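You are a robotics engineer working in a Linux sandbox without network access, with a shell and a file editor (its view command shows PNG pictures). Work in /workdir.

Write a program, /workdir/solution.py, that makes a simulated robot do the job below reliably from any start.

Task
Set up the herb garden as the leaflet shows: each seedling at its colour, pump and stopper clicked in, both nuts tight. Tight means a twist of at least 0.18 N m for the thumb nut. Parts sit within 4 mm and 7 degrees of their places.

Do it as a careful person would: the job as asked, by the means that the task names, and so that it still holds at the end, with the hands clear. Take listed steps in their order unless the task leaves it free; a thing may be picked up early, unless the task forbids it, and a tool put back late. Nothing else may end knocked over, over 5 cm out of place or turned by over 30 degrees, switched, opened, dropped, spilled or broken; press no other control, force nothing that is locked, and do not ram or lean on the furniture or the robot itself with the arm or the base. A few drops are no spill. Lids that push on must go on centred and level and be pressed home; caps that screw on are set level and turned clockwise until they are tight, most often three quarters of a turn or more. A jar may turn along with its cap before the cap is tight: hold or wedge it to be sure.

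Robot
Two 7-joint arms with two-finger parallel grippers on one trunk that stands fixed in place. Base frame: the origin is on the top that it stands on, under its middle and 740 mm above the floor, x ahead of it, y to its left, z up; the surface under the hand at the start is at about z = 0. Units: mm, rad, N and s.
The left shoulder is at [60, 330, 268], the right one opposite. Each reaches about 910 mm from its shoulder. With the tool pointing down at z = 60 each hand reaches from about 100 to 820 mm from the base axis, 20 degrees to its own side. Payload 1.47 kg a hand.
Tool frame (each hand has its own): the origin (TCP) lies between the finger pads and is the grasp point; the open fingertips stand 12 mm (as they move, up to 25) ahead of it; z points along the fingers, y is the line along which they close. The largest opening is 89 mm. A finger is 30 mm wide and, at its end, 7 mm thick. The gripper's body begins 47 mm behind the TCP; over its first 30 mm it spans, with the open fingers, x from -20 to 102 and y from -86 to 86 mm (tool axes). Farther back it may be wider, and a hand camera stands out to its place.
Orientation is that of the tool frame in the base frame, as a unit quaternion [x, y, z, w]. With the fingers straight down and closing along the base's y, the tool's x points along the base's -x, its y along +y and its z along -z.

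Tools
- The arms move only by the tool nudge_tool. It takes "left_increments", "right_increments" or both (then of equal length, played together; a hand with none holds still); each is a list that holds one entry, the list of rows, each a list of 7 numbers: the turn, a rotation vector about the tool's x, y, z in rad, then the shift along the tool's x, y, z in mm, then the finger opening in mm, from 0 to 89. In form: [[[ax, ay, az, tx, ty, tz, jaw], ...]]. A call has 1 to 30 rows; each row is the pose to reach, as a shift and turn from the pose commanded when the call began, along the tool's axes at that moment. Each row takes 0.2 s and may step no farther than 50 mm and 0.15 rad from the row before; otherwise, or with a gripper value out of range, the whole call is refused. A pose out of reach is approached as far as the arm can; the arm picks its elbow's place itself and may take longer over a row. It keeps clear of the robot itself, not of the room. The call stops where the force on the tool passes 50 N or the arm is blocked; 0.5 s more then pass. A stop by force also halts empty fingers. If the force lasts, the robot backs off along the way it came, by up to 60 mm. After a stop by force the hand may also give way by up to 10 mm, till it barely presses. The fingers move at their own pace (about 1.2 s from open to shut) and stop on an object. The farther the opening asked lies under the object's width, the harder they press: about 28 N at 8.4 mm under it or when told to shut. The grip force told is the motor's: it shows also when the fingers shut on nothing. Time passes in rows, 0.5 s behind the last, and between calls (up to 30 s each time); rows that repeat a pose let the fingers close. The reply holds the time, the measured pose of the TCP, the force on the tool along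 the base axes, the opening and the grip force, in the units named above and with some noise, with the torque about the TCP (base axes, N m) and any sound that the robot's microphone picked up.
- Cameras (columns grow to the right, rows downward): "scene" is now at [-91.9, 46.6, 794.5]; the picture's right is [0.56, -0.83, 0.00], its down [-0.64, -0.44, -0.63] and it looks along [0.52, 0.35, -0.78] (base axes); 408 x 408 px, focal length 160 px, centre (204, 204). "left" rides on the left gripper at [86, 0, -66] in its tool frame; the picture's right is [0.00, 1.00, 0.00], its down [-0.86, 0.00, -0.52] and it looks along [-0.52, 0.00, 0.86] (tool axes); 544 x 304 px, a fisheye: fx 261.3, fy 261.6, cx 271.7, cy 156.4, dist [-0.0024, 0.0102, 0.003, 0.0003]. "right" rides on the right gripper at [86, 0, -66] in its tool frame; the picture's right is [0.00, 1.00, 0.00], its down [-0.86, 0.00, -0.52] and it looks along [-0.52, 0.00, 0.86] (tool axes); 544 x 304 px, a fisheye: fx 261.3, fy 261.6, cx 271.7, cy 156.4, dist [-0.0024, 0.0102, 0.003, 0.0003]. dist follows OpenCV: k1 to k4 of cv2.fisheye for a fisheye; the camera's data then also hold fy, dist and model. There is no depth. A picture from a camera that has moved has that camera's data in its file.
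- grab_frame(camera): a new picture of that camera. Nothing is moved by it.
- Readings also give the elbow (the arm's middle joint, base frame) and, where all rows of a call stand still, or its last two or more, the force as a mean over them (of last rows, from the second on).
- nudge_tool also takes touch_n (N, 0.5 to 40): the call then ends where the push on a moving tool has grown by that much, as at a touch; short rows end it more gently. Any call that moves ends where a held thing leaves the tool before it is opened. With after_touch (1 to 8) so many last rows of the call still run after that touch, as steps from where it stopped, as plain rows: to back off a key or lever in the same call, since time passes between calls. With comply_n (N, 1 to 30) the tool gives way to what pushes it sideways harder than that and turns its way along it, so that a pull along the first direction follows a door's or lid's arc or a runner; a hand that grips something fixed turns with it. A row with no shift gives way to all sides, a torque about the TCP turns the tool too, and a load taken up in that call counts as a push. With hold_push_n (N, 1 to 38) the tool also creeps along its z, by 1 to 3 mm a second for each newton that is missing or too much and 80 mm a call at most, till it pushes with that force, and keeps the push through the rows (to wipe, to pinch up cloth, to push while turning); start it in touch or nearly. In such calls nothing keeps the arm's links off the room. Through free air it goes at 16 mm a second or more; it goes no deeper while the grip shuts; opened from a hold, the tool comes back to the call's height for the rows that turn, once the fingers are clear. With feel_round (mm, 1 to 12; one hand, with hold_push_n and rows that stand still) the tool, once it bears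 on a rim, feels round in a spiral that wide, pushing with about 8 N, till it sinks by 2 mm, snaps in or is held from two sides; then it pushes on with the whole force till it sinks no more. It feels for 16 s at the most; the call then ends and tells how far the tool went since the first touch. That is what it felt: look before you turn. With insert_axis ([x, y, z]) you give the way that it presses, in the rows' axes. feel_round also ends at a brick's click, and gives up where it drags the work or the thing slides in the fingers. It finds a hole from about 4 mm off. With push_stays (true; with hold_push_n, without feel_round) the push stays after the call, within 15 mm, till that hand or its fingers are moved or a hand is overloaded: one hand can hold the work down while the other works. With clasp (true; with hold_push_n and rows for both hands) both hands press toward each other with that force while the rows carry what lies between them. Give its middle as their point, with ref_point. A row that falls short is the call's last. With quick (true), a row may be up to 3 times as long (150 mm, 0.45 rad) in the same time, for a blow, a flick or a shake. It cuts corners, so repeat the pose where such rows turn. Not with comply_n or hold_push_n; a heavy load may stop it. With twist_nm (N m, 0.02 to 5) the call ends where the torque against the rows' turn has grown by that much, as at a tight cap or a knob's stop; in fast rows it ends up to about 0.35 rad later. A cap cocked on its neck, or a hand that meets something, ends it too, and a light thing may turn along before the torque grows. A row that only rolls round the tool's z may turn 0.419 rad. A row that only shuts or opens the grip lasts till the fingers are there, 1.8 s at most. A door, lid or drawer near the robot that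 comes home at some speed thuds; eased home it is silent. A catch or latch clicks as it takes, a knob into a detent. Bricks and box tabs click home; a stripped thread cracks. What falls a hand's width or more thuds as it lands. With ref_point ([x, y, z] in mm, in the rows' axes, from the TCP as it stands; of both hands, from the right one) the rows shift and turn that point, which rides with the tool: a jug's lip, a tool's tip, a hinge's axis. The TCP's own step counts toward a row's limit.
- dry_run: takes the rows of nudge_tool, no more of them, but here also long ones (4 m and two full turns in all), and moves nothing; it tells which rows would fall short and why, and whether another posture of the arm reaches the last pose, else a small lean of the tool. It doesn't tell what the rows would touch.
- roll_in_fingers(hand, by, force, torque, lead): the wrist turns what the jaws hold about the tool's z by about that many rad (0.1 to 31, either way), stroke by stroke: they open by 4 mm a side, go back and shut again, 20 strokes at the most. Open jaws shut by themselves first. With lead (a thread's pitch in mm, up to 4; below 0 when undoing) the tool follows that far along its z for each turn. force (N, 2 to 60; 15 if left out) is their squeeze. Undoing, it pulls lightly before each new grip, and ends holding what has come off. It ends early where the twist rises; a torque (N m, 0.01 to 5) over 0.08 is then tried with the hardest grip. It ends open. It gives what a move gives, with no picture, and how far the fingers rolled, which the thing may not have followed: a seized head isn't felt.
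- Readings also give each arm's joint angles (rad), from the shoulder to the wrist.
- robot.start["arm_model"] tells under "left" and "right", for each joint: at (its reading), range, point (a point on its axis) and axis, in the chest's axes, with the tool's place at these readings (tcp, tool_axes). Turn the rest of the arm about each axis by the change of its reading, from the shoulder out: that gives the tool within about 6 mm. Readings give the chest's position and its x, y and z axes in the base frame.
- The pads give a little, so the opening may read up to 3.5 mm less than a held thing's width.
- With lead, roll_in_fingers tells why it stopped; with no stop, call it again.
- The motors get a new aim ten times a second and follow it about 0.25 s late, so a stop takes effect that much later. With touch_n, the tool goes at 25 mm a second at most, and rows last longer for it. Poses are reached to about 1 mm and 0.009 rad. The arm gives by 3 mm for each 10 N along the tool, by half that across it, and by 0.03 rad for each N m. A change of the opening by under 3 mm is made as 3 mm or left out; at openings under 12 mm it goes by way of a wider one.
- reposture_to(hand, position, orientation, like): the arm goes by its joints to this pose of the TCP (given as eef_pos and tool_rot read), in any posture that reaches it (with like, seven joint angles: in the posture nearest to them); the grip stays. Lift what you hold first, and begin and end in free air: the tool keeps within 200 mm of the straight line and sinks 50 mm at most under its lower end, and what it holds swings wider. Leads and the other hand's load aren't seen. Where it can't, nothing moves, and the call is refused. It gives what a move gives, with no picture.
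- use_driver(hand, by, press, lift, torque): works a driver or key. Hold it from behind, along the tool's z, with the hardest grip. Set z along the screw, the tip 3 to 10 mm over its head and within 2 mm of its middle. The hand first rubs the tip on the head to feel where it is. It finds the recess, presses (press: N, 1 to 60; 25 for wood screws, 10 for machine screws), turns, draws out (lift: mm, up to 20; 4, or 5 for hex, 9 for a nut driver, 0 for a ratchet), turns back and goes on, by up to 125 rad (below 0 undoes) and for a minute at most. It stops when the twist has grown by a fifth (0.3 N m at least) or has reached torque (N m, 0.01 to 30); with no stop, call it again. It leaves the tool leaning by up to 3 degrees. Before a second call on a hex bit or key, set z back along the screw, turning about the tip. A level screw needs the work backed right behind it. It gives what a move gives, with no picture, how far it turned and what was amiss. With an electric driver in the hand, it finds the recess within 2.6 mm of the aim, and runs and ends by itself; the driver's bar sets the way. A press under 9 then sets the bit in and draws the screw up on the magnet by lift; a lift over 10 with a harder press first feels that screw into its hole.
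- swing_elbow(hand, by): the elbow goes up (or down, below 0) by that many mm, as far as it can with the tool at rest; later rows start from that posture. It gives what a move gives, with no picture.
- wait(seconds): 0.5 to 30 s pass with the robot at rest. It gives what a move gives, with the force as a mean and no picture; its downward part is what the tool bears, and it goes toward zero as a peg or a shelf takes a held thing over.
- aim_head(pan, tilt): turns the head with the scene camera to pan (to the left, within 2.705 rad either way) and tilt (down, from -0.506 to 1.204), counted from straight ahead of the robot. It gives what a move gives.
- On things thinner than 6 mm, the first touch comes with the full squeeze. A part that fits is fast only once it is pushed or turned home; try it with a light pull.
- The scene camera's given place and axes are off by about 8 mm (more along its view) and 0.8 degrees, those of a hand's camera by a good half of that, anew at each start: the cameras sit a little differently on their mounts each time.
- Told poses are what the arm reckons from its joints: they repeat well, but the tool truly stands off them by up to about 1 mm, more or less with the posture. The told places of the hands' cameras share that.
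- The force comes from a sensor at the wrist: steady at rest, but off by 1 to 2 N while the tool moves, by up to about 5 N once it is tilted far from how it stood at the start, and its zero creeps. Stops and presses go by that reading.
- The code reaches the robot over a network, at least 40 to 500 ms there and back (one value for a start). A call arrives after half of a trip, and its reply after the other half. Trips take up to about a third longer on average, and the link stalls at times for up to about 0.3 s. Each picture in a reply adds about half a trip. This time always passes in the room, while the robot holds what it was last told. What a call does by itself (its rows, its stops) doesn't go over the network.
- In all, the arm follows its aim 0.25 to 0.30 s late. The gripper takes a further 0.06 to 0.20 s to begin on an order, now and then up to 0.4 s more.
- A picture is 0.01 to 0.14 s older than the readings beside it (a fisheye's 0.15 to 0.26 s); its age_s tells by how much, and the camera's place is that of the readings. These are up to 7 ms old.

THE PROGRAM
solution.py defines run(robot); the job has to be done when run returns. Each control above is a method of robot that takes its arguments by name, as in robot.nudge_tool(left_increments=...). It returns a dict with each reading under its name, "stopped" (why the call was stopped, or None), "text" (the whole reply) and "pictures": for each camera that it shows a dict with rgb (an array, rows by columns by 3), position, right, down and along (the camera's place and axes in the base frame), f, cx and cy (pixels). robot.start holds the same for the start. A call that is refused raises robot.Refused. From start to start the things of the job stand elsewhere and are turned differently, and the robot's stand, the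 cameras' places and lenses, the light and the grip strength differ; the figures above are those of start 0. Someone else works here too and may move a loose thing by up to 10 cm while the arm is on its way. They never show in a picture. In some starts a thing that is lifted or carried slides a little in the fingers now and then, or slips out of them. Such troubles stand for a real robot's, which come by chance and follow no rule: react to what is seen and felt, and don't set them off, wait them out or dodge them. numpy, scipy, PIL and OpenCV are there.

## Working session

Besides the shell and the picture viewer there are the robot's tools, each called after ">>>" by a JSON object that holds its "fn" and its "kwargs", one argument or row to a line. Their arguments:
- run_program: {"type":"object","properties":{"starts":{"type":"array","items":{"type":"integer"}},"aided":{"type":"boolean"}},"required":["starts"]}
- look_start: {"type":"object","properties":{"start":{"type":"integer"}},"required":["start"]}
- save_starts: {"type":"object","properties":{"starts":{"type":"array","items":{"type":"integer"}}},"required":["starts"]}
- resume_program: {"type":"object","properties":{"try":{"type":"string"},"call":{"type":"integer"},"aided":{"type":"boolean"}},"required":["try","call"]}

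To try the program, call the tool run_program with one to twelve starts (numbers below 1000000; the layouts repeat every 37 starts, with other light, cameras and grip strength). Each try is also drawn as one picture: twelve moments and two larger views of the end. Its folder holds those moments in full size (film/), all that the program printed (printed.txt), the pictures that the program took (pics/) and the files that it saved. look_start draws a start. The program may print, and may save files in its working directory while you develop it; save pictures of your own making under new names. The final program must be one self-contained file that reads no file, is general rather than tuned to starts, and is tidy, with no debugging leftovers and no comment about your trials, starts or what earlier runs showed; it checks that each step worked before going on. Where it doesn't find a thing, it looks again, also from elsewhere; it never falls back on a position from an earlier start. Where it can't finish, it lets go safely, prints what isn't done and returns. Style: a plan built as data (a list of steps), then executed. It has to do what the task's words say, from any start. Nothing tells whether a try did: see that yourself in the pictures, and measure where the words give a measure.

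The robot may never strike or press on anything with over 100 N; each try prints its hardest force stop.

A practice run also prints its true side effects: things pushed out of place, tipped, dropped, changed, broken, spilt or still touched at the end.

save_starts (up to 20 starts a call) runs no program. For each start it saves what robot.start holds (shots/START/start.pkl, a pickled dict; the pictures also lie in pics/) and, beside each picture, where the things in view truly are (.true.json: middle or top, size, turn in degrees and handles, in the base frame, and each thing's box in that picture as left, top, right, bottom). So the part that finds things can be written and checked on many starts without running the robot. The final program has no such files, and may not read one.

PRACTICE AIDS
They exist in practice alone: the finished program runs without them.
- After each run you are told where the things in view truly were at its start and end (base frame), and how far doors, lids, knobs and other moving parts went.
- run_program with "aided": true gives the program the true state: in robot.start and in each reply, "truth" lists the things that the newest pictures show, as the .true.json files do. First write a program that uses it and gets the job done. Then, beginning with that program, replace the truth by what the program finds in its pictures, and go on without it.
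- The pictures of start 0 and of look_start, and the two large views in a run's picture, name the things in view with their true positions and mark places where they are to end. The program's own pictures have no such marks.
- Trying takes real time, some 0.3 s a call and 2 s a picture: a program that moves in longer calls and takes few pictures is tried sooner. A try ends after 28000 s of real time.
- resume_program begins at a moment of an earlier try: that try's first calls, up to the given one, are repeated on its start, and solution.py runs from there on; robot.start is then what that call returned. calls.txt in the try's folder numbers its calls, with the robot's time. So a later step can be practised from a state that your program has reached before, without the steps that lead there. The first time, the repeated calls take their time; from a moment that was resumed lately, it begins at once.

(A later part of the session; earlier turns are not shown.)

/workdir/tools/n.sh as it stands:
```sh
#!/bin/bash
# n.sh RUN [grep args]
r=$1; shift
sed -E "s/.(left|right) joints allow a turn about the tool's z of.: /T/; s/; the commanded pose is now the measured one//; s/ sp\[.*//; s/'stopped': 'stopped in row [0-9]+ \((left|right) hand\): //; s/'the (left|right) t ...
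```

```bash
cd /workdir; tools/n.sh 018_start10 -v 'locate\|load' | cut -c1-200 | awk '!/gripped/' | head -120
```

```text
  84   168 STEP pump 38
  84   168 pick pump right c0.9 pitch 10 at [229.1 10.4 0.0]
 106   220 lowered right p[285.8 385.9 52.6] F[-0.1 -0.2 -0.7] M[0.04 -0.01 -0.01] w33.9 g24.6 off[-0.7 0.5 4.9] 
 107   221 press right p[285.9 386.2 52.7] F[-0.7 -3.2 3.0] M[0.03 0.03 0.00] w33.9 g24.6 off[-0.6 0.8 5.0] {T[2.443, -2.967]}
 108   223 press right p[285.8 385.7 47.9] F[-0.9 1.1 2.6] M[0.05 0.09 0.00] w33.9 g24.6 off[-0.7 0.3 0.2] {T[2.443, -2.967], 'heard': 'snap'}
 108   223 eased right p[285.8 385.7 47.9] F[-0.9 1.1 2.6] M[0.05 0.09 0.00] w33.9 g24.6 off[-0.7 0.3 0.2] 
 112   229 STEP deck 41
 128   257 pick deck left c5.5 pitch 20 at [338.9 557.5 14.7]
 147   296 lowered left p[233.1 266.7 105.5] F[-0.8 -0.1 0.6] M[0.01 -0.14 -0.02] w12.0 g27.0 off[0.1 -0.7 -1.4] 
 152   305 STEP stopper 45
 152   305 pick stopper right c1.7 pitch 20 at [174.8 -41.9 0.0]
 180   355 lowered right p[287.7 384.5 108.0] F[-0.3 -0.5 1.0] M[0.04 -0.02 -0.01] w8.1 g27.8 off[0.6 -0.3 10.6] 
 181   362 felt right p[284.5 387.3 101.0] F[0.0 -0.3 1.8] M[0.11 -0.07 -0.03] w8.1 g27.8 off {SANK', T[2.793, -3.142], went: [-3.4, 2.1, -6.8], 'stopped in row 2 (right hand)': 'it sank and bears aga
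 182   364 press right p[284.7 388.0 100.4] F[-0.4 -1.3 4.8] M[0.05 -0.05 -0.02] w8.1 g27.5 off[-2.4 3.2 3.0] {T[2.793, -3.142]}
 183   365 press right p[284.8 388.2 100.2] F[-0.3 -1.9 8.1] M[0.06 -0.01 -0.02] w8.1 g27.8 off[-2.3 3.4 2.8] {T[2.793, -3.142]}
 184   366 press right p[284.8 388.5 100.2] F[-0.6 -2.9 11.1] M[0.08 -0.01 -0.02] w8.1 g28.0 off[-2.3 3.7 2.8] {T[2.793, -3.142]}
 185   368 press right p[284.8 388.4 100.1] F[-1.2 -5.0 15.8] M[0.08 -0.02 -0.02] w8.1 g27.7 off[-2.3 3.6 2.7] {T[2.793, -3.142]}
 186   369 press right p[284.9 388.1 99.8] F[-2.3 -7.1 18.5] M[0.23 -0.02 -0.02] w8.1 g27.6 off[-2.2 3.3 2.4] {T[2.967, -3.142], 'heard': 'snap'}
 191   375 eased right p[284.7 386.5 99.9] F[1.0 2.0 2.4] M[0.38 -0.10 -0.02] w8.1 g28.0 off[-2.4 1.7 2.5] 
 195   381 STEP basket 47
 195   381 pick basket right c0.0 pitch 0 at [563.2 37.4 0.0]
 220   429 STEP basket 50
 220   429 pick basket right c1.1 pitch 10 at [383.2 -31.0 0.0]
 244   472 STEP basket 54
 244   472 pick basket right c1.0 pitch 10 at [600.1 -47.6 0.0]
 269   518 STEP basket 57
 269   518 pick basket left c1.4 pitch 10 at [101.3 55.4 0.0]
 305   587 STEP basil 60
 305   587 pick basil left c1.0 pitch 10 at [310.4 -266.2 0.8]
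 329   635 lowered left p[265.8 169.2 107.7] F[-0.1 -0.5 1.0] M[0.10 -0.04 -0.01] w32.5 g17.9 off[-0.1 -0.6 0.2] 
 333   642 STEP thyme 63
 333   642 pick thyme right c1.1 pitch 10 at [115.6 -77.6 2.0]
 360   696 lowered right p[269.5 230.1 108.5] F[-0.5 -0.8 1.1] M[0.06 -0.06 -0.01] w32.5 g17.4 off[0.4 -0.2 2.3] 
 364   702 STEP mint 66
 364   702 pick mint right c1.0 pitch 0 at [398.8 -226.2 1.2]
 387   748 lowered right p[273.6 287.1 105.3] F[-0.1 -0.5 0.5] M[0.04 -0.01 0.00] w32.5 g17.7 off[-0.1 0.3 1.0] 
 391   755 STEP sage 69
 391   755 pick sage left c1.5 pitch 10 at [128.5 -135.2 1.1]
 427   822 lowered left p[282.3 344.9 107.9] F[0.0 -0.9 0.9] M[0.14 -0.03 -0.03] w32.5 g18.2 off[1.1 0.1 1.1] 
 431   828 STEP post 72
 431   828 pick post left c0.0 pitch 0 at [200.2 672.0 6.0]
 454   876 lowered left p[262.2 105.3 189.4] F[0.5 -0.3 0.9] M[0.24 -0.19 -0.02] w16.0 g23.6 off[0.3 -0.5 -0.0] 
 456   878 lowered left p[261.8 105.5 189.4] F[-0.1 -1.3 1.3] M[0.21 -0.06 -0.01] w16.0 g23.1 off[-0.1 -0.3 -0.0] 
 460   885 STEP post 73
 460   885 pick post left c0.1 pitch 0 at [253.8 706.6 6.0]
 483   934 lowered left p[289.7 433.2 188.7] F[-0.1 -1.0 1.2] M[0.16 -0.06 -0.02] w16.0 g24.7 off[0.1 -0.0 0.3] 
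 486   938 lowered left p[289.5 433.1 188.7] F[0.1 -1.0 1.2] M[0.14 -0.07 -0.01] w16.0 g24.7 off[-0.1 -0.1 0.3] 
 490   945 STEP lamp 75
 504   970 pick lamp right c0.1 pitch 0 at [416.2 280.1 12.1]
 524  1009 lowered right p[275.7 268.6 220.1] F[-0.2 -0.2 -1.0] M[0.03 -0.01 0.00] w46.5 g25.3 off[-0.1 -0.4 -1.8] 
 529  1017 STEP nut 78
 529  1017 pick nut left c0.1 pitch 0 at [469.0 -167.8 0.0]
 564  1079 lowered left p[290.1 431.7 244.5] F[0.0 -1.5 1.0] M[0.23 -0.01 -0.02] w27.7 g26.3 off[0.3 0.7 0.3] 
 566  1082 pick nut left c0.1 pitch 0 at [289.7 431.0 216.0]
 574  1157 rolled left p[290.5 434.0 242.8] F[-0.3 -1.3 0.7] M[0.21 -0.07 -0.02] w41.2 g0.1 off[0.0 1.8 -1.6] {'fingers rolled': 14.992, 'strokes': 7} [ 0.36 -1.   -0.57  2.63 -0.49  1.43 -1.13]
 575  1210 rolled left p[288.8 433.7 241.4] F[-0.2 -1.2 0.7] M[0.19 -0.05 -0.03] w41.2 g0.1 off[-1.7 1.5 -3.0] {'fingers rolled': 14.992, 'strokes': 6} [ 1.04 -1.54 -0.78  2.55 -0.86  1.94 -3.06]
 576  1257 rolled left p[289.0 433.8 240.4] F[0.1 -1.2 0.7] M[0.18 -0.01 -0.02] w40.3 g0.1 off[-1.5 1.6 -4.0] {'stopped': 'the twist at the wrist rose to the torque asked for', 'fingers rolled': 7.767
 577  1258 regrip left p[289.0 433.8 240.4] F[0.2 -1.3 0.9] M[0.19 0.02 -0.03] w26.9 g22.8 off[-1.5 1.6 -4.0] 
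 578  1260 twisted left p[289.1 433.9 240.4] F[0.0 -1.4 0.9] M[0.20 -0.04 0.02] w26.9 g23.1 off[-1.4 1.7 -4.0] {the torque grew by the amount asked', T[2.443, -6.283], 'stopped in row 4 (left hand)': 
 579  1261 twisted left p[289.1 433.9 240.4] F[0.0 -1.5 1.0] M[0.18 -0.03 0.01] w26.9 g22.5 off[-1.4 1.7 -4.0] {T[2.443, -6.283]} [ 0.4  -1.03 -0.61  2.63 -0.51  1.45 -1.4 ]
 583  1267 STEP nut 81
 583  1267 pick nut right c0.2 pitch 0 at [431.2 55.8 0.0]
 610  1320 lowered right p[262.6 104.7 243.9] F[-0.1 0.2 0.5] M[0.02 0.01 -0.01] w26.9 g27.4 off[0.3 -0.0 -0.2] 
 612  1324 pick nut right c0.1 pitch 0 at [262.3 104.6 216.0]
 620  1398 rolled right p[262.2 106.0 241.2] F[0.2 -0.4 0.3] M[0.07 0.04 -0.02] w39.5 g0.0 off[0.2 0.7 -3.2] {'fingers rolled': 14.992, 'strokes': 6} [ 0.69  0.03  0.45  1.98 -0.02  1.14  1.84]
 621  1460 rolled right p[261.0 105.6 238.6] F[0.2 -0.6 0.5] M[0.10 0.03 -0.01] w39.5 g0.1 off[-1.0 0.3 -5.8] {'fingers rolled': 14.992, 'strokes': 6} [ 0.61  0.03  0.53  1.98 -0.02  1.13  1.15]
 622  1498 rolled right p[260.5 106.1 237.3] F[0.3 -0.3 0.4] M[0.07 0.05 0.00] w40.0 g0.0 off[-1.5 0.8 -7.1] {'stopped': 'the twist at the wrist rose to the torque asked for', 'fingers rolled': 6.981,
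 623  1500 regrip right p[260.5 106.1 237.3] F[0.1 -0.4 0.6] M[0.06 0.03 0.00] w27.7 g25.2 off[-1.5 0.8 -7.1] 
 624  1501 twisted right p[260.5 106.1 237.3] F[0.2 -0.1 0.8] M[0.05 0.05 -0.08] w27.7 g25.0 off[-1.5 0.8 -7.1] {the torque grew by the amount asked', T[1.222, -4.712], 'stopped in row 4 (right hand)'
 625  1502 twisted right p[260.4 106.2 237.3] F[0.2 0.1 0.7] M[0.03 0.02 -0.08] w27.7 g25.2 off[-1.6 0.9 -7.1] {T[1.222, -4.712]} [ 0.62  0.04  0.54  1.97 -0.03  1.14  1.78]
```

```bash
cd /workdir; tools/n.sh 018_start6 | cut -c1-170 | head -90
```

```text
 107   203 STEP pump 58
 107   203 pick pump right c5.0 pitch 40 at [503.1 -370.3 16.8]
 112   230 locate pump q0.86 n81 [0.0 1.0 0.3][0.4 0.0 0.0] at [502.6 -371.2 16.8] T[1.5 1.7 0.2]t90
 114   236 locate pump q0.80 n110 [0.0 -0.0 0.1][0.1 0.0 0.0] at [502.7 -371.3 16.8] T[1.4 1.8 0.2]t90
 117   244 gripped right p[524.9 -397.8 30.4] F[2.8 2.9 -6.4] M[0.36 0.76 0.47] w33.8 g24.9 off[0.1 -0.6 0.2] 
 122   254 load pump q0.54 n106 [0.7 -0.0 0.6][-0.0 -0.1 -0.0] T[-0.4 -1.4 -0.4]t0
 122   254 load pump q0.63 n108 [4.5 -0.1 0.5][-0.0 -4.4 -0.0] T[-0.4 -1.4 -0.4]t0
 126   262 lowered right p[492.7 -286.7 34.6] F[2.7 0.5 -2.5] M[-0.15 0.55 0.03] w33.8 g25.4 off[-0.2 -0.5 0.0] 
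 128   266 pick pump left c0.8 pitch 10 at [479.5 -290.3 0.0]
 136   282 locate pump q0.91 n94 [0.1 -1.5 0.0] at [479.0 -288.8 0.0] T[1.0 -0.2 0.0]t0
 136   282 locate basket q0.97 n70 [0.8 -0.4 0.0] at [574.4 -351.9 0.0] T[1.6 -0.1 0.5]t0
 138   286 locate pump q0.86 n126 [0.1 0.1 0.0] at [478.8 -288.9 0.0] T[1.2 -0.1 0.0]t0
 141   294 gripped left p[477.5 -287.2 44.7] F[0.4 0.3 0.7] M[-0.03 0.05 -0.02] w33.4 g24.4 off[-0.2 -0.2 0.4] 
 146   302 load pump q0.70 n139 [0.7 0.3 -0.1][-0.0 -0.1 -0.0] T[-0.4 -0.4 0.2]t0
 146   302 load pump q0.77 n136 [1.5 0.1 -2.1][0.0 1.5 0.0] T[-0.4 -0.4 0.2]t0
 146   302 locate tank q0.80 n198 [-0.5 0.1 0.0] at [271.7 -233.1 0.0] T[0.3 -0.9 0.0]t0
 148   306 load pump q0.67 n90 [-0.7 0.3 0.1][0.0 0.4 0.0] T[-0.6 -0.0 -0.1]t0
 148   306 load pump q0.78 n82 [-2.1 0.4 -0.0][0.0 3.9 0.0] T[-0.6 -0.0 -0.1]t0
 148   306 locate tank q0.74 n176 [0.2 0.5 0.0][0.0 0.0 -0.1] at [272.2 -232.9 0.0] T[-0.2 -1.1 0.0]t0
 152   312 lowered left p[342.9 -327.4 49.9] F[0.0 0.1 0.3] M[-0.02 0.01 0.00] w33.4 g24.7 off[0.3 0.1 1.2] 
 153   314 press left p[342.9 -327.5 49.8] F[-1.2 3.0 4.3] M[0.03 0.01 -0.01] w33.4 g24.6 off[0.3 -0.0 1.1] {T[3.665, -3.142]}
 154   315 press left p[343.0 -327.9 49.7] F[-1.1 3.4 8.6] M[0.08 0.05 -0.01] w33.4 g24.7 off[0.4 -0.4 1.0] {T[3.665, -3.142]}
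 155   316 press left p[343.0 -328.1 50.0] F[-2.1 5.7 12.6] M[0.18 0.08 -0.01] w33.4 g25.1 off[0.4 -0.6 1.3] {T[3.665, -3.142]}
 156   317 press left p[343.0 -328.1 49.9] F[-1.8 4.2 16.2] M[0.15 0.07 0.00] w33.4 g24.6 off[0.4 -0.6 1.2] {T[3.665, -3.142]}
 157   318 press left p[343.1 -328.2 49.9] F[-2.8 6.7 20.0] M[0.20 0.09 0.01] w33.4 g25.0 off[0.5 -0.7 1.2] {T[3.665, -3.142]}
 158   320 press left p[343.0 -328.1 49.8] F[-2.8 7.2 22.7] M[0.20 0.08 0.00] w33.4 g24.7 off[0.4 -0.6 1.1] {T[3.665, -3.142]}
 159   321 press left p[343.1 -328.3 49.6] F[-2.7 7.2 26.7] M[0.15 0.06 0.00] w33.4 g24.7 off[0.5 -0.8 0.9] {T[3.665, -3.142]}
 160   322 press left p[343.1 -328.1 48.0] F[-3.6 7.7 28.7] M[0.10 0.03 -0.02] w33.4 g25.0 off[0.5 -0.6 -0.7] {T[3.665, -3.142], 'heard': 'snap'}
 165   328 eased left p[341.8 -324.3 47.9] F[0.6 -2.3 2.6] M[-0.29 -0.03 -0.02] w33.4 g24.6 off[-0.8 3.2 -0.8] 
 169   334 locate tank q0.82 n145 [-2.9 0.4 -0.0][0.0 0.0 0.2] at [270.8 -230.3 -0.0] T[0.2 -0.7 0.0]t0
 169   334 locate pump q0.61 n82 [-0.3 -0.0 -0.0] at [343.0 -326.5 4.0] T[-0.0 -0.5 0.0]t0
 169   334 STEP deck 72
 176   345 locate tank q0.82 n543 [0.3 -0.2 0.0] at [270.8 -230.7 -0.0] T[0.2 -0.3 0.0]t0
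 176   345 pick deck left c4.3 pitch 10 at [215.5 79.4 13.2]
 182   355 locate deck q0.72 n504 [-0.1 0.1 -0.2][0.3 -0.1 -0.2] at [215.4 79.4 13.0] T[0.7 0.6 1.0]t0
 182   355 locate post q0.69 n158 [-0.1 -0.1 0.0][0.0 0.0 -3.0] at [137.6 145.2 6.0] T[0.4 0.8 0.0]t0
 184   360 locate deck q0.72 n518 [0.1 -0.1 0.4][0.1 0.0 0.0] at [215.5 79.3 13.4] T[0.6 0.6 0.6]t0
 187   366 gripped left p[146.4 67.8 54.9] F[-0.2 0.6 0.6] M[-0.12 0.09 -0.03] w12.2 g28.1 off[0.2 -0.1 0.7] 
 192   374 load deck q0.76 n571 [-0.3 -1.8 -0.2][-0.0 0.1 -0.0] T[1.0 -1.0 0.3]t0
 192   374 load deck q0.68 n574 [0.2 -0.7 1.1] T[1.0 -1.0 0.3]t0
 197   383 lowered left p[271.0 -161.1 110.7] F[0.1 0.0 -1.0] M[0.02 -0.04 0.00] w12.2 g28.4 off[0.7 -0.4 8.9] 
 198   388 felt left p[271.2 -162.0 97.0] F[0.3 1.1 1.3] M[-0.07 0.08 -0.03] w12.5 g27.8 off {SANK', T[4.014, -3.665], went: [-0.1, 0.3, -12.5], 'stopped in row 2 (left h
 199   389 lowered left p[271.4 -162.2 96.9] F[0.6 0.6 1.9] M[-0.18 -0.05 0.00] w12.5 g28.3 off[0.2 -0.2 -4.9] 
 204   397 locate tank q0.76 n113 [0.6 1.3 0.0][0.0 0.0 -0.1] at [272.2 -230.4 -0.0] T[-1.2 -0.6 0.0]t0
 204   397 locate deck q0.30 n462 [1.4 -4.7 0.0][0.0 0.0 -0.8] at [269.3 -234.3 60.0] T[3.7 4.3 3.0]t35
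 204   397 STEP stopper 76
 204   397 pick stopper right c0.9 pitch 0 at [695.9 -340.3 0.0]
 212   409 locate stopper q0.87 n47 [-1.2 -0.4 0.0][0.0 0.0 173.6] at [696.7 -341.2 0.0]
 212   409 locate sage q0.60 n53 [-0.4 0.7 0.1] at [673.1 -465.3 2.7] T[0.9 0.3 1.3]t0
 212   409 locate basket q0.95 n96 [-0.4 -2.6 0.0] at [576.0 -354.1 0.0] T[0.0 2.1 0.5]t0
 212   409 locate nut q0.62 n43 [1.0 -1.3 0.0] at [635.1 -289.2 0.0] T[0.9 0.2 0.5]t0
 212   409 locate nut q0.66 n44 [0.0 -3.4 0.0] at [672.6 -233.6 0.0] T[0.4 3.6 0.5]t0
 214   413 locate stopper q0.77 n65 [-0.1 -0.1 0.0][0.0 0.0 -2.2] at [696.6 -341.1 0.0]
 217   419 gripped right p[696.4 -340.8 38.9] F[-0.2 0.0 0.2] M[0.00 -0.05 0.02] w8.0 g27.6 off[-0.2 0.3 0.5] 
 223   430 load stopper q0.71 n19 [-1.0 -0.0 0.0][-0.0 0.1 -0.0]
 223   430 load stopper q0.73 n19 [-1.1 0.3 -0.6][-0.0 2.0 0.0]
 223   430 locate deck q0.19 n315 [1.4 6.2 0.0][0.0 0.0 -3.5] at [275.0 -231.8 60.0] T[-2.0 1.8 3.0]t35
 223   430 TROUBLE the deck is not where it was
 225   433 TROUBLE stopped (right hand): the held thing left the tool
 231   442 pick stopper right c1.2 pitch 10 at [318.3 -618.4 0.0]
 235   447 locate stopper q0.80 n42 [0.2 0.0 0.0][0.0 0.0 3.6] at [318.2 -618.5 0.0]
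 237   451 locate stopper q0.77 n60 [0.6 0.0 0.0][0.0 0.0 4.3] at [317.6 -618.6 0.0]
 240   457 gripped right p[320.1 -618.4 41.0] F[0.6 0.0 -0.6] M[0.01 0.07 0.02] w8.0 g27.7 off[0.1 -0.3 0.3] 
 246   469 load stopper q0.65 n11 [0.0 -0.1 -0.0]
 246   469 load stopper q0.73 n11 [2.4 0.2 -1.1][-0.0 -6.4 -0.0]
 246   469 locate deck q0.19 n397 [7.5 4.7 0.0][0.0 0.0 1.0] at [277.4 -237.6 60.0] T[-4.4 7.6 3.0]t35
 246   469 TROUBLE the deck is not where it was
 248   473 TROUBLE stopped (right hand): the held thing left the tool
```

```bash
cd /workdir && ls && wc -l src/*.py dev/*.py tools/* && cat src/a_geometry.py src/b_models.py
```

```text
dev
old_caches
pics
runs
shots
solution.py
src
start0
tools
   187 src/a_geometry.py
   227 src/b_models.py
   280 src/c_vision.py
   189 src/d_finding.py
   111 src/e_arms.py
   238 src/f_rig.py
   222 src/g_bench.py
   121 src/h_grasps.py
   138 src/i_job.py
   215 src/j_steps.py
     1 dev/arm3.py
    40 dev/base0.py
    52 dev/exp1.py
    31 dev/exp2.py
    15 dev/exp3.py
     8 dev/exp4.py
    11 dev/exp5.py
    33 dev/exp6.py
     8 dev/exp7.py
    83 dev/kin0.py
    24 dev/notes.py
    12 dev/quick.py
    26 dev/record.py
    43 tools/ba.py
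     6 tools/build.py
    89 tools/dev.py
     8 tools/ev.py
    21 tools/fake.py
    47 tools/geo.py
    10 tools/lay.py
    14 tools/mont.py
     4 tools/n.sh
  2514 total
"""Assembles the indoor herb garden in the order of its leaflet.

The hand cameras find every part by matching a model of it to their pictures.
Each part is picked up, checked in the fingers, set in its place and checked again.
Lengths are in mm, angles in rad and forces in N; a pose is a 4 x 4 matrix.
"""
import contextlib
import copy
import functools
import itertools
from dataclasses import dataclass
from typing import Callable

import cv2
import numpy as np
from scipy import ndimage
from scipy.spatial.transform import Rotation

DEG = np.pi / 180
UP = np.array([0.0, 0.0, 1.0])


# ---------------------------------------------------------------- geometry

def pose_of(point=(0, 0, 0), rotation=None):
    pose = np.eye(4)
    pose[:3, 3] = point
    if rotation is not None:
        pose[:3, :3] = rotation
    return pose


def shift(x=0.0, y=0.0, z=0.0):
    return pose_of((x, y, z))


def spin(x=0.0, y=0.0, z=0.0):
    return pose_of(rotation=Rotation.from_rotvec([x, y, z]).as_matrix())


def standing(point, yaw=0.0):
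    return pose_of(point) @ spin(z=yaw)


def inverse(pose):
    return pose_of(-pose[:3, :3].T @ pose[:3, 3], pose[:3, :3].T)


def carry(pose, points):
    return np.asarray(points, float) @ pose[:3, :3].T + pose[:3, 3]


def raised(pose, height):
    return shift(z=height) @ pose


def origin(pose):
    return pose[:3, 3].copy()


def heading(pose):
    return np.arctan2(pose[1, 0], pose[0, 0])


def lean(pose):
    return np.arccos(np.clip(pose[2, 2], -1, 1))


def turn_between(a, b):
    """The rotation vector from pose a to pose b, in a's axes."""
    return Rotation.from_matrix(a[:3, :3].T @ b[:3, :3]).as_rotvec()


def displaced(pose, step):
    """The pose after a shift step[:3] and a turn step[3:] in its own axes."""
    return pose @ pose_of(step[:3], Rotation.from_rotvec(step[3:6]).as_matrix())


def norm(vectors):
    return np.linalg.norm(vectors, axis=-1)


def unit(vectors):
    return vectors / np.maximum(norm(vectors), 1e-9)[..., None]


def wrap(angle):
    return (angle + np.pi) % (2 * np.pi) - np.pi


def tool_down(point, yaw, pitch=0.0):
    """A tool pose whose camera faces along yaw; pitch swings the fingers the same way."""
    return standing(point, yaw) @ spin(y=np.pi - pitch)


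class Piece:
    """A convex prism or cone: the unit from which models, obstacles and the gripper are made.

    tone names its colour; a hollow piece is an opening in the solid piece listed before it.
    A crisp piece's outline shows even against its own tone.
    """

    def __init__(self, outline, low, high, tone=None, taper=1.0, hollow=False, drawn=True, crisp=False, pose=None):
        outline = np.asarray(outline, float)
        middle, count = outline.mean(0), len(outline)
        bottom = np.c_[middle + (outline - middle) * taper, np.full(count, low)]
        top = np.c_[outline, np.full(count, high)]
        if pose is not None:
            bottom, top = carry(pose, bottom), carry(pose, top)
        after = np.roll(np.arange(count), -1)
        axis = UP if pose is None else pose[:3, 2]
        self.normals = np.vstack([unit(np.cross(top[after] - top, top - bottom)), -axis, axis])
        self.offsets = np.sum(self.normals * np.vstack([top, bottom[0], top[0]]), 1)
        sides = np.arange(count)
        self.starts = np.vstack([top, bottom[after], bottom[after]])
        self.ends = np.vstack([top[after], bottom, top[after]])
        self.faces = np.vstack([np.c_[np.full(count, count + 1), sides],
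                                np.c_[np.full(count, count), sides], np.c_[sides, after]])
        self.corners = np.vstack([bottom, top])
        self.tone, self.count = tone, count
        self.hollow, self.drawn, self.crisp = hollow, drawn and tone is not None, crisp

    def placed(self, pose):
        moved = copy.copy(self)
        moved.normals = self.normals @ pose[:3, :3].T
        moved.offsets = self.offsets + moved.normals @ pose[:3, 3]
        moved.starts, moved.ends, moved.corners = (carry(pose, p) for p in (self.starts, self.ends, self.corners))
        return moved

    def distance(self, points):
        """A lower bound on the distance of points from the piece, negative inside."""
        return (points @ self.normals.T - self.offsets).max(-1)

    def crossing(self, eye, rays):
        """Where the lines eye + t * ray enter and leave the piece."""
        room = self.offsets - self.normals @ eye
        speed = rays @ self.normals.T
        time = room / np.where(np.abs(speed) < 1e-9, 1e-9, speed)
        return np.where(speed < -1e-9, time, -np.inf).max(-1), np.where(speed >= -1e-9, time, np.inf).min(-1)

    def outline(self, eye, spacing):
        """Points on the silhouette seen from eye, and the silhouette's direction at each."""
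        facing = self.normals @ eye > self.offsets
        if self.hollow:
            facing[:self.count] = ~facing[:self.count]
        first, second = facing[self.faces[:, 0]], facing[self.faces[:, 1]]
        chosen = first != second
        if self.hollow:
            chosen[2 * self.count:] = False
        starts, runs = self.starts[chosen], (self.ends - self.starts)[chosen]
        sense = np.where(first[chosen] != self.hollow, 1.0, -1.0)
        lengths = norm(runs)
        reach = np.cumsum(lengths)
        if not len(reach):
            return np.zeros((0, 3)), np.zeros((0, 3))
        along = np.arange(spacing / 2, reach[-1], spacing)
        index = np.searchsorted(reach, along)
        share = 1 - (reach[index] - along) / lengths[index]
        return starts[index] + runs[index] * share[:, None], unit(runs[index]) * sense[index, None]


def block(xs, ys, zs, tone=None, corner=0.0, **options):
    (x0, x1), (y0, y1) = sorted(xs), sorted(ys)
    outline = []
    for k, (x, y) in enumerate([(x1 - corner, y1 - corner), (x0 + corner, y1 - corner),
                                (x0 + corner, y0 + corner), (x1 - corner, y0 + corner)]):
        for angle in (k + np.linspace(0, 1, 4 if corner else 1)) * np.pi / 2:
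            outline.append((x + corner * np.cos(angle), y + corner * np.sin(angle)))
    return Piece(outline, *sorted(zs), tone, **options)


def cone(radius, zs, tone=None, foot=None, at=(0, 0), **options):
    count = 32 if radius > 8 and tone else 16
    angles = np.arange(count) * 2 * np.pi / count
    outline = np.c_[np.cos(angles), np.sin(angles)] * radius * (1 + 3 / count ** 2) + at
    return Piece(outline, *zs, tone, taper=(foot or radius) / radius, **options)


def around(size):
    return -size / 2, size / 2


def line_of(start, end, step, turn_step):
    """Evenly spaced poses on the straight way from start to end, without start."""
    run, turn = origin(end) - origin(start), turn_between(start, end)
    count = int(max(1, np.ceil(norm(run) / step), np.ceil(norm(turn) / turn_step)))
    return [shift(*run * k / count) @ start @ spin(*turn * k / count) for k in range(1, count + 1)]
# ---------------------------------------------------------------- the kit

SHADES = {
    "wood": [(124, 98, 73), (80, 62, 45), (165, 135, 105)],
    "white": [(195, 196, 192), (140, 140, 138)],
    "grey": [(72, 75, 79), (100, 101, 105)],
    "black": [(32, 30, 28), (16, 15, 14)],
    "green": [(63, 115, 68), (46, 62, 32), (75, 98, 56), (117, 149, 121)],
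    "yellow": [(160, 134, 45), (104, 80, 24), (105, 80, 42)],
    "blue": [(47, 53, 75), (62, 66, 83), (125, 140, 187)],
    "purple": [(62, 40, 60), (153, 128, 185)],
    "red": [(145, 52, 43), (85, 35, 28)],
    "soil": [(34, 23, 14)],
}
TONES = {"shade": (120, 114, 107), "steel": (120, 120, 124), "mirror": (90, 76, 60),
         **{tone: shades[0] for tone, shades in SHADES.items()}}
LOOKS = {"white": ("white", "grey"), "shade": ("white", "grey"), "steel": ("white", "grey", "blue"),
         "mirror": ("grey",), "grey": ("grey", "black", "blue"), "black": ("black", "grey"), "soil": ("soil", "black", "grey")}
WOOD = np.array(TONES["wood"], float)

HERBS = {"basil": "green", "thyme": "yellow", "mint": "blue", "sage": "purple"}
HOLES = {"basil": (-98.0, 2.0), "thyme": (-40.0, 2.0), "mint": (18.0, 2.0), "sage": (76.0, 2.0)}
RING_X, TANK_FLOOR, LEDGE, TANK_RIM = 120.0, 4.0, 60.0, 70.0
SOCKET_X, SOCKET_FLOOR, SOCKET_TOP = 164.0, 6.0, 60.0
DECK_THICK, FIN_Y, FIN_THICK, FIN_TOP, STOPPER_X = 6.0, 41.6, 11.8, 24.0, 122.0
FLANGE, BASKET_RIM, BASKET_TOP, BASKET_FLOOR = 9.0, 40.0, 51.0, 3.0
POST_WIDE, POST_SHOULDER, POST_TOP = 16.0, 190.0, 218.0
LAMP_THICK, STUD_TOP, NUT_TOP = 16.0, 12.0, 19.0
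ENDS = (-1, 1)


def white_block(xs, ys, height, corner=0.0):
    """A white block of which only the top's outline is reliable, as its sides lie in shade."""
    return [block(xs, ys, (height - 0.5, height), "white", corner),
            block(xs, ys, (0, height - 0.5), "shade", corner, drawn=False)]


def tank_model():
    inside = around(294), around(108.4)
    pieces = []
    for piece in white_block(around(299.5), around(114.7), TANK_RIM, 7.5):
        pieces += [piece, block(*inside, (TANK_FLOOR, TANK_RIM), corner=5, hollow=True)]
    pieces += [block(*inside, (0, TANK_FLOOR + 0.1), "white", drawn=False),
               cone(21, (TANK_FLOOR, 12.2), "green", at=(RING_X, 0)),
               cone(17.85, (TANK_FLOOR, 12.2), "green", at=(RING_X, 0), hollow=True)]
    for end in ENDS:
        pieces += white_block((end * 150, end * 178), around(28), SOCKET_TOP)
    return pieces


def deck_model():
    plate = (0, DECK_THICK)
    pieces = [block(around(290), around(106), plate, "grey"), cone(9.5, plate, "grey", at=(STOPPER_X, 0), hollow=True)]
    pieces += [cone(20, plate, "grey", at=hole, hollow=True) for hole in HOLES.values()]
    pieces += [block(around(139), np.add(FIN_Y, around(FIN_THICK)), (DECK_THICK, FIN_TOP), "grey")]
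    return pieces + [block(np.add(HOLES[herb][0], around(46.3)), (-47.25, -29), (DECK_THICK, DECK_THICK + 0.2), tone)
                     for herb, tone in HERBS.items()]


def lamp_model():
    top = (LAMP_THICK, LAMP_THICK + 0.1)
    return [*white_block(around(360), around(46), LAMP_THICK), block(around(259), around(22.75), top, "green"),
            *(cone(4, top, "black", at=(end * SOCKET_X, 0)) for end in ENDS)]


def seedling_model(tone):
    return [cone(16.9, (39.5, 64), tone, foot=15.8), cone(15.5, (0, 39.5), "soil", foot=11), cone(9, (70, 86), "green", drawn=False)]


def post_model():
    """Its sides mirror the table, so only its ends are gone by."""
    square, rim = (around(POST_WIDE), around(POST_WIDE)), POST_SHOULDER - 0.5
    return [block(*square, (rim, POST_SHOULDER), "steel"), cone(3, (POST_SHOULDER, POST_TOP), "steel"),
            block(*square, (172, rim), "mirror"), block(*square, (8, 172), "mirror", drawn=False), block(*square, (0, 8), "mirror")]


def leaflet_model():
    slope = spin(y=-np.pi / 3)
    return [block((0, 297), around(420), (-1, 0), "white", pose=slope),
            *(block((x, x + 30), around(420), (-2, -1), "white", pose=slope, drawn=False) for x in (0, 130, 267))]


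def tank_hull():
    walls = [block(around(300), (end * 54.2, end * 57.5), (0, TANK_RIM)) for end in ENDS]
    walls += [block((end * 147, end * 150), around(115), (0, TANK_RIM)) for end in ENDS]
    return walls + [block((end * 150, end * 178), around(28), (0, SOCKET_TOP)) for end in ENDS]


@dataclass(eq=False)
class Kind:
    """What a sort of part looks like, the room that it takes and how it is held.

    sides counts the turns about z that look alike; 0 stands for round. It is looked for upright on a
    support, with some play in height and lean, or fallen over by one of the tilts. The fingers close along
    its y on a width about y = across, with their tips at one of the heights holds and slides along x.
    """
    model: list
    hull: list
    count: int = 1
    sides: int = 0
    support: float = 0.0
    play: tuple = (0.0, 0.0)
    tilts: tuple = ()
    width: float = 0.0
    across: float = 0.0
    holds: tuple = ()
    slides: tuple = (0,)
    squeeze: float = 10.0

    def __post_init__(self):
        self.corners = np.vstack([piece.corners for piece in self.hull])
        self.height = self.corners[:, 2].max()
        self.reach = norm(self.corners[:, :2]).max()
        self.turns = np.array([spin(z=2 * np.pi * k / (self.sides or 24)) for k in range(self.sides or 24)])

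    def fallen(self, tilt):
        """Its pose when it has tipped over and lies on the table at the origin."""
        pose = spin(y=-tilt * DEG) @ shift(z=-self.height / 2)
        return raised(pose, -carry(pose, self.corners)[:, 2].min())


KINDS = {
    "lamp": Kind(lamp_model(), [block(around(360), around(46), (0, LAMP_THICK))],
                 sides=2, support=12, play=(10, 0.15), width=46, holds=(2.5, 6, 9), slides=(0, -25, 25)),
    "deck": Kind(deck_model(), [block(around(290), around(106), (0, DECK_THICK)),
                                block(around(140), np.add(FIN_Y, around(FIN_THICK)), (0, FIN_TOP))],
                 sides=1, support=12, play=(10, 0.1), width=FIN_THICK, across=FIN_Y, holds=(14,),
                 slides=(0, -15, 15, -30, 30, -42, 42, -54, 54)),
    "tank": Kind(tank_model(), tank_hull(), sides=1),
    "carton": Kind([*(block(around(126), around(388), (z, z + 1), tone, drawn=False) for z, tone in ((0, "white"), (152, "green"))),
                    block(around(126), around(388), (0, 153), "green")], [block(around(140), around(410), (0, 160))], sides=2),
    "leaflet": Kind(leaflet_model(), [Piece([(-5, 0), (200, 0), (157, 266), (145, 266)], *around(434), pose=spin(x=np.pi / 2))],
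                    sides=1),
    "stopper": Kind([cone(13, (FLANGE, 12), "red"), block(around(20), around(7.75), (12, 25.5), "red"),
                     cone(8, (0, FLANGE), "red", foot=6)], [cone(13, (0, 12)), block(around(21), around(8), (12, 26))],
                    sides=2, width=8, holds=(13.5,)),
    **{herb: Kind(seedling_model(tone), [cone(17, (0, 64.5), foot=13), cone(15, (64.5, 86))],
                  support=2, play=(1, 0), width=32.5, holds=(51.5,), squeeze=3) for herb, tone in reversed(HERBS.items())},
    "basket": Kind([cone(23.6, (BASKET_RIM, BASKET_TOP), "black"), cone(19.5, (0, BASKET_RIM), "black", foot=14)],
                   [cone(23.6, (BASKET_RIM, BASKET_TOP)), cone(20, (0, BASKET_RIM), foot=14)],
                   count=4, width=47.2, holds=(41.5,), squeeze=4),
    "pump": Kind([cone(16.4, (0, 34.5), "black"), cone(4.75, (34.5, 45.3), "green")], [cone(16.6, (0, 35)), cone(5, (35, 46))],
                 tilts=(90,), width=33.6, holds=(18, 6), slides=(0, -5, 5)),
    "nut": Kind([cone(12.4, (NUT_TOP - 0.1, NUT_TOP), "green", crisp=True), cone(12.3, (0, NUT_TOP - 0.1), "green", foot=13.2)],
                [cone(14, (0, NUT_TOP))], count=2, width=27.5, holds=(4,)),
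    "post": Kind(post_model(),
                 [block(around(POST_WIDE), around(POST_WIDE), (0, POST_SHOULDER)), cone(3, (POST_SHOULDER, POST_TOP))],
                 count=2, sides=4, support=6, width=POST_WIDE, holds=(158, 168)),
}


STUD = [block((-16, 16), around(46), (-1, 0), "white", drawn=False), cone(4, (0, 0.1), "black"), cone(2.8, (0, STUD_TOP), "grey")]


@dataclass(eq=False)
class Thing:
    """One part or fixture, and the base to which it has been fitted."""
    name: str
    pose: np.ndarray = None
    base: "Thing" = None

    @property
    def root(self):
        return self.base.root if self.base else self

    @property
    def kind(self):
        return KINDS[self.name]

    @property
    def middle(self):
        return carry(self.pose, (0, 0, self.kind.height / 2))


# ---------------------------------------------------------------- the gripper

CAMERA = pose_of((86, 0, -66)) @ spin(y=-0.5435) @ spin(z=np.pi / 2)


def finger_tips(opening):
    """How far the fingertips stand ahead of the TCP."""
    return 12 + 13 * np.sqrt(max(0.0, 1 - (opening / 89) ** 2))


def finger_pieces(opening):
    """The fingers as they hide things from the hand's own camera."""
    tip, inner = finger_tips(opening), opening / 2
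    pieces = []
    for side in ENDS:
        pieces += [block((-16.5, 16.5), (side * (inner - 0.5), side * (inner + 8.5)), (tip - 22, tip + 1)),
                   block((-17, 17), (side * (inner - 0.5), side * (inner + 14)), (tip - 64, tip - 18)),
                   block((-17, 17), (side * (inner - 2), side * (inner + 24)), (tip - 70, tip - 34))]
    return pieces


def shell(xs, ys, zs, spacing):
    """Points on the surface of a box, as balls of no radius."""
    axes = [np.linspace(low, high, int(np.ceil(abs(high - low) / spacing)) + 1) for low, high in (xs, ys, zs)]
    grid = np.stack(np.meshgrid(*axes, [0.0], indexing="ij"), -1)[..., 0, :]
    outer = np.ones(grid.shape[:3], bool)
    outer[1:-1, 1:-1, 1:-1] = False
    return grid[outer]


def rod(start, end, radius, count):
    return np.c_[np.linspace(start, end, count), np.full(count, radius)]


@functools.cache
def gripper_balls(opening):
    """The gripper's shape as rows of x, y, z and radius in the tool frame."""
    tip, inner = finger_tips(opening), opening / 2
    knuckle = (0, 44 + 0.385 * opening, tip - 67 - 0.145 * opening)
    half = np.vstack([shell(around(30), (inner, inner + 7.3), (tip - 20, tip), 8),
                      shell(around(30), (inner + 4, inner + 13), (tip - 46, tip - 28), 15),
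                      rod((0, inner + 11, tip - 47), knuckle, 9, 5), rod(knuckle, (0, 45, -82), 9, 3)])
    return np.vstack([half, half * (1, -1, 1, 1),
                      shell((-23, 31), around(104), (-75, -47), 15), shell((-34, 36), around(100), (-150, -92), 20),
                      shell((-58, -33), around(32), (-119, -82), 16), shell((80, 111), around(28), (-96, -65), 15),
                      rod((38, 0, -120), (85, 0, -88), 9, 4), rod((0, 0, -170), (0, 0, -250), 46, 3)])


def part_balls(kind):
    """Points on the edges of a part's hull, for checking its way while it is carried."""
    points = [np.linspace(a, b, int(norm(b - a) / 25) + 2) for piece in kind.hull
              for a, b in zip(piece.starts, piece.ends) if piece.count == 4 or norm(b - a) > 9]
    return np.pad(np.vstack(points), ((0, 0), (0, 1)))
```

```bash
cd /workdir && cat src/i_job.py
```

```text
# ---------------------------------------------------------------- handling parts

SLIDE = np.array([7, 0.5, 7, 0, 0.4, 0])
SEEN = 0.25


class Missing(Trouble):
    """A thing is not where it was taken to be."""

    def __init__(self, thing):
        super().__init__(f"the {thing.name} is not where it was")
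        self.thing = thing


class Worker:
    """Picks parts up, carries them and lets go of them."""

    def __init__(self, bench):
        self.bench = bench

    def hover(self, hand, tool, height):
        """Brings a hand to a height above a tool pose, or as near to that as it reaches."""
        bench = self.bench
        poses = np.array([raised(tool, height * share) for share in (1, 0.85, 0.7, 0.55)])
        joints, reached = hand.arm.postures(poses)
        goal = poses[np.argmax(reached & (hand.room(joints, [], bench.body(hand), hand.width)[1] > 3))]
        try:
            if norm((origin(goal) - origin(hand.pose))[:2]) > 20 or norm(turn_between(goal, hand.pose)) > 0.3:
                bench.travel(hand, goal)
            elif goal[2, 3] > hand.pose[2, 3] - 5:
                hand.move(goal)
            else:
                hand.descend(goal)
        except NoWay:
            hand.setbacks.append(tool)
            raise

    def locate(self, thing, view, slack, turned=False):
        fit = measure(thing, [view], slack, self.bench.scenery(thing.middle, thing), turned=turned)
        note("locate", thing, fit)
        if fit.quality < SEEN:
            raise Missing(thing)
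        self.bench.relocate(thing, fit.pose)

    def mind_neighbours(self, thing, view):
        """Measures the small things round a thing anew, as far as a view shows them."""
        for other in self.bench.resting(thing):
            if other.base is None and other.kind.reach < 40 and norm((other.middle - thing.middle)[:2]) < thing.kind.reach + 120:
                fit = measure(other, [view], 8, self.bench.scenery(other.middle, other))
                if fit.quality > 0.5 and fit.count > 30:
                    note("locate", other, fit)
                    other.pose = fit.pose

    def fetch(self, things, goal):
        """Takes one of the things into a hand that can bring it to a goal, by way of the table if need be."""
        grasp = best_grasp(self.bench, things, goal, self.bench.hands)
        if grasp is None:
            thing, spot = staging(self.bench, things, goal)
            self.stand(self.pick(best_grasp(self.bench, [thing], spot, self.bench.hands), spot), spot)
            grasp = best_grasp(self.bench, [thing], goal, self.bench.hands)
        return self.pick(grasp, goal)

    def approach(self, grasp, goal):
        """Brings the open fingers over a thing, measuring it on the way, and returns the grasp as corrected."""
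        if grasp is None:
            raise Trouble("the part is out of reach")
        hand, thing, kind = grasp.hand, grasp.thing, grasp.thing.kind
        note("pick", grasp)
        hand.grip(kind.width + APPROACH_GAP)
        for height, slack in ((headroom(kind) + 70, 14), (headroom(kind), 4)):
            self.hover(hand, grasp.tool, height)
            view = hand.look()
            self.locate(thing, view, slack, turned=slack > 10)
            if slack > 10:
                self.mind_neighbours(thing, view)
            grasp = best_grasp(self.bench, [thing], goal, [hand], stay=3)
            if grasp is None:
                raise Trouble(f"the {thing.name} needs another grasp")
        self.hover(hand, grasp.tool, headroom(kind))
        return grasp

    def pick(self, grasp, goal):
        grasp = self.approach(grasp, goal)
        hand, thing, kind = grasp.hand, grasp.thing, grasp.thing.kind
        with hand.dipping():
            hand.descend(grasp.tool)
            hand.grip(kind.width - kind.squeeze)
            note("gripped", hand, grasp.tool)
            if not hand.holds(kind):
                hand.grip(kind.width + APPROACH_GAP)
                raise Missing(thing)
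            hand.load, hand.load_pose = thing, inverse(hand.pose) @ thing.pose @ grasp.turn
            hand.load_pose[1, 3] = inverse(grasp.grip)[1, 3]
        return hand

    def check_load(self, hand, view):
        """Notes it if the load has slid in the fingers."""
        thing, tool, model = hand.load, hand.pose, hand.load.kind.model
        if not hand.holds(thing.kind):
            raise Trouble(f"the {thing.name} has slipped out of the fingers")
        held, others = tool @ hand.load_pose, self.bench.scenery(origin(tool))
        pads = tool @ shift(z=finger_tips(hand.width) - PAD_BACK)
        steady = fit_model(model, held, [view], np.array([1, 0.5, 0, 0, 0.01, 0]), (3, 2, 2), others, pads)
        slid = fit_model(model, sweep(model, held, [view], SLIDE, others, pads), [view], SLIDE / 5, (3, 2, 2), others, pads)
        note("load", hand, steady)
        note("load", hand, slid)
        if slid.quality > max(steady.quality + 0.25, 0.4):
            hand.load_pose = inverse(tool) @ slid.pose
            view.screens[-1] = model, slid.pose

    def aim(self, hand, goal):
        """The turn of a goal's pose at which a hand best sets down its load, if there is one."""
        costs = arriving(self.bench, hand, hand.load, goal, inverse(hand.load_pose)[None])[:, 0]
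        return hand.load.kind.turns[np.argmin(costs)] if np.isfinite(costs.min()) else None

    def release(self, hand):
        thing = hand.load
        thing.pose, hand.load = hand.pose @ hand.load_pose, None
        hand.grip(max(hand.width + RELEASE_GAP, 16))
        hand.rise(headroom(thing.kind))

    def stand(self, hand, spot=None):
        """Stands the load on the table, at a spot or on the nearest one that is free."""
        thing = hand.load
        spots = [spot] if spot else (Goal(pose, headroom(thing.kind)) for pose in self.bench.free_spots(thing, origin(hand.pose)))
        for spot in spots:
            if (turn := self.aim(hand, spot)) is not None:
                break
        else:
            raise Trouble(f"there is no room to put the {thing.name} down")
        self.hover(hand, spot.pose @ turn @ inverse(hand.load_pose), spot.rise)
        self.check_load(hand, hand.look())
        with hand.dipping():
            if hand.lower(spot.pose @ turn @ inverse(hand.load_pose), 8) > 8:
                self.bench.spots[norm(self.bench.spots[:, :2] - spot.pose[:2, 3]) < 60, 2] = 0
                raise Trouble(f"the {thing.name} met something on the table")
            self.release(hand)
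        thing.pose = standing(origin(thing.pose) * (1, 1, 0), heading(thing.pose))
```

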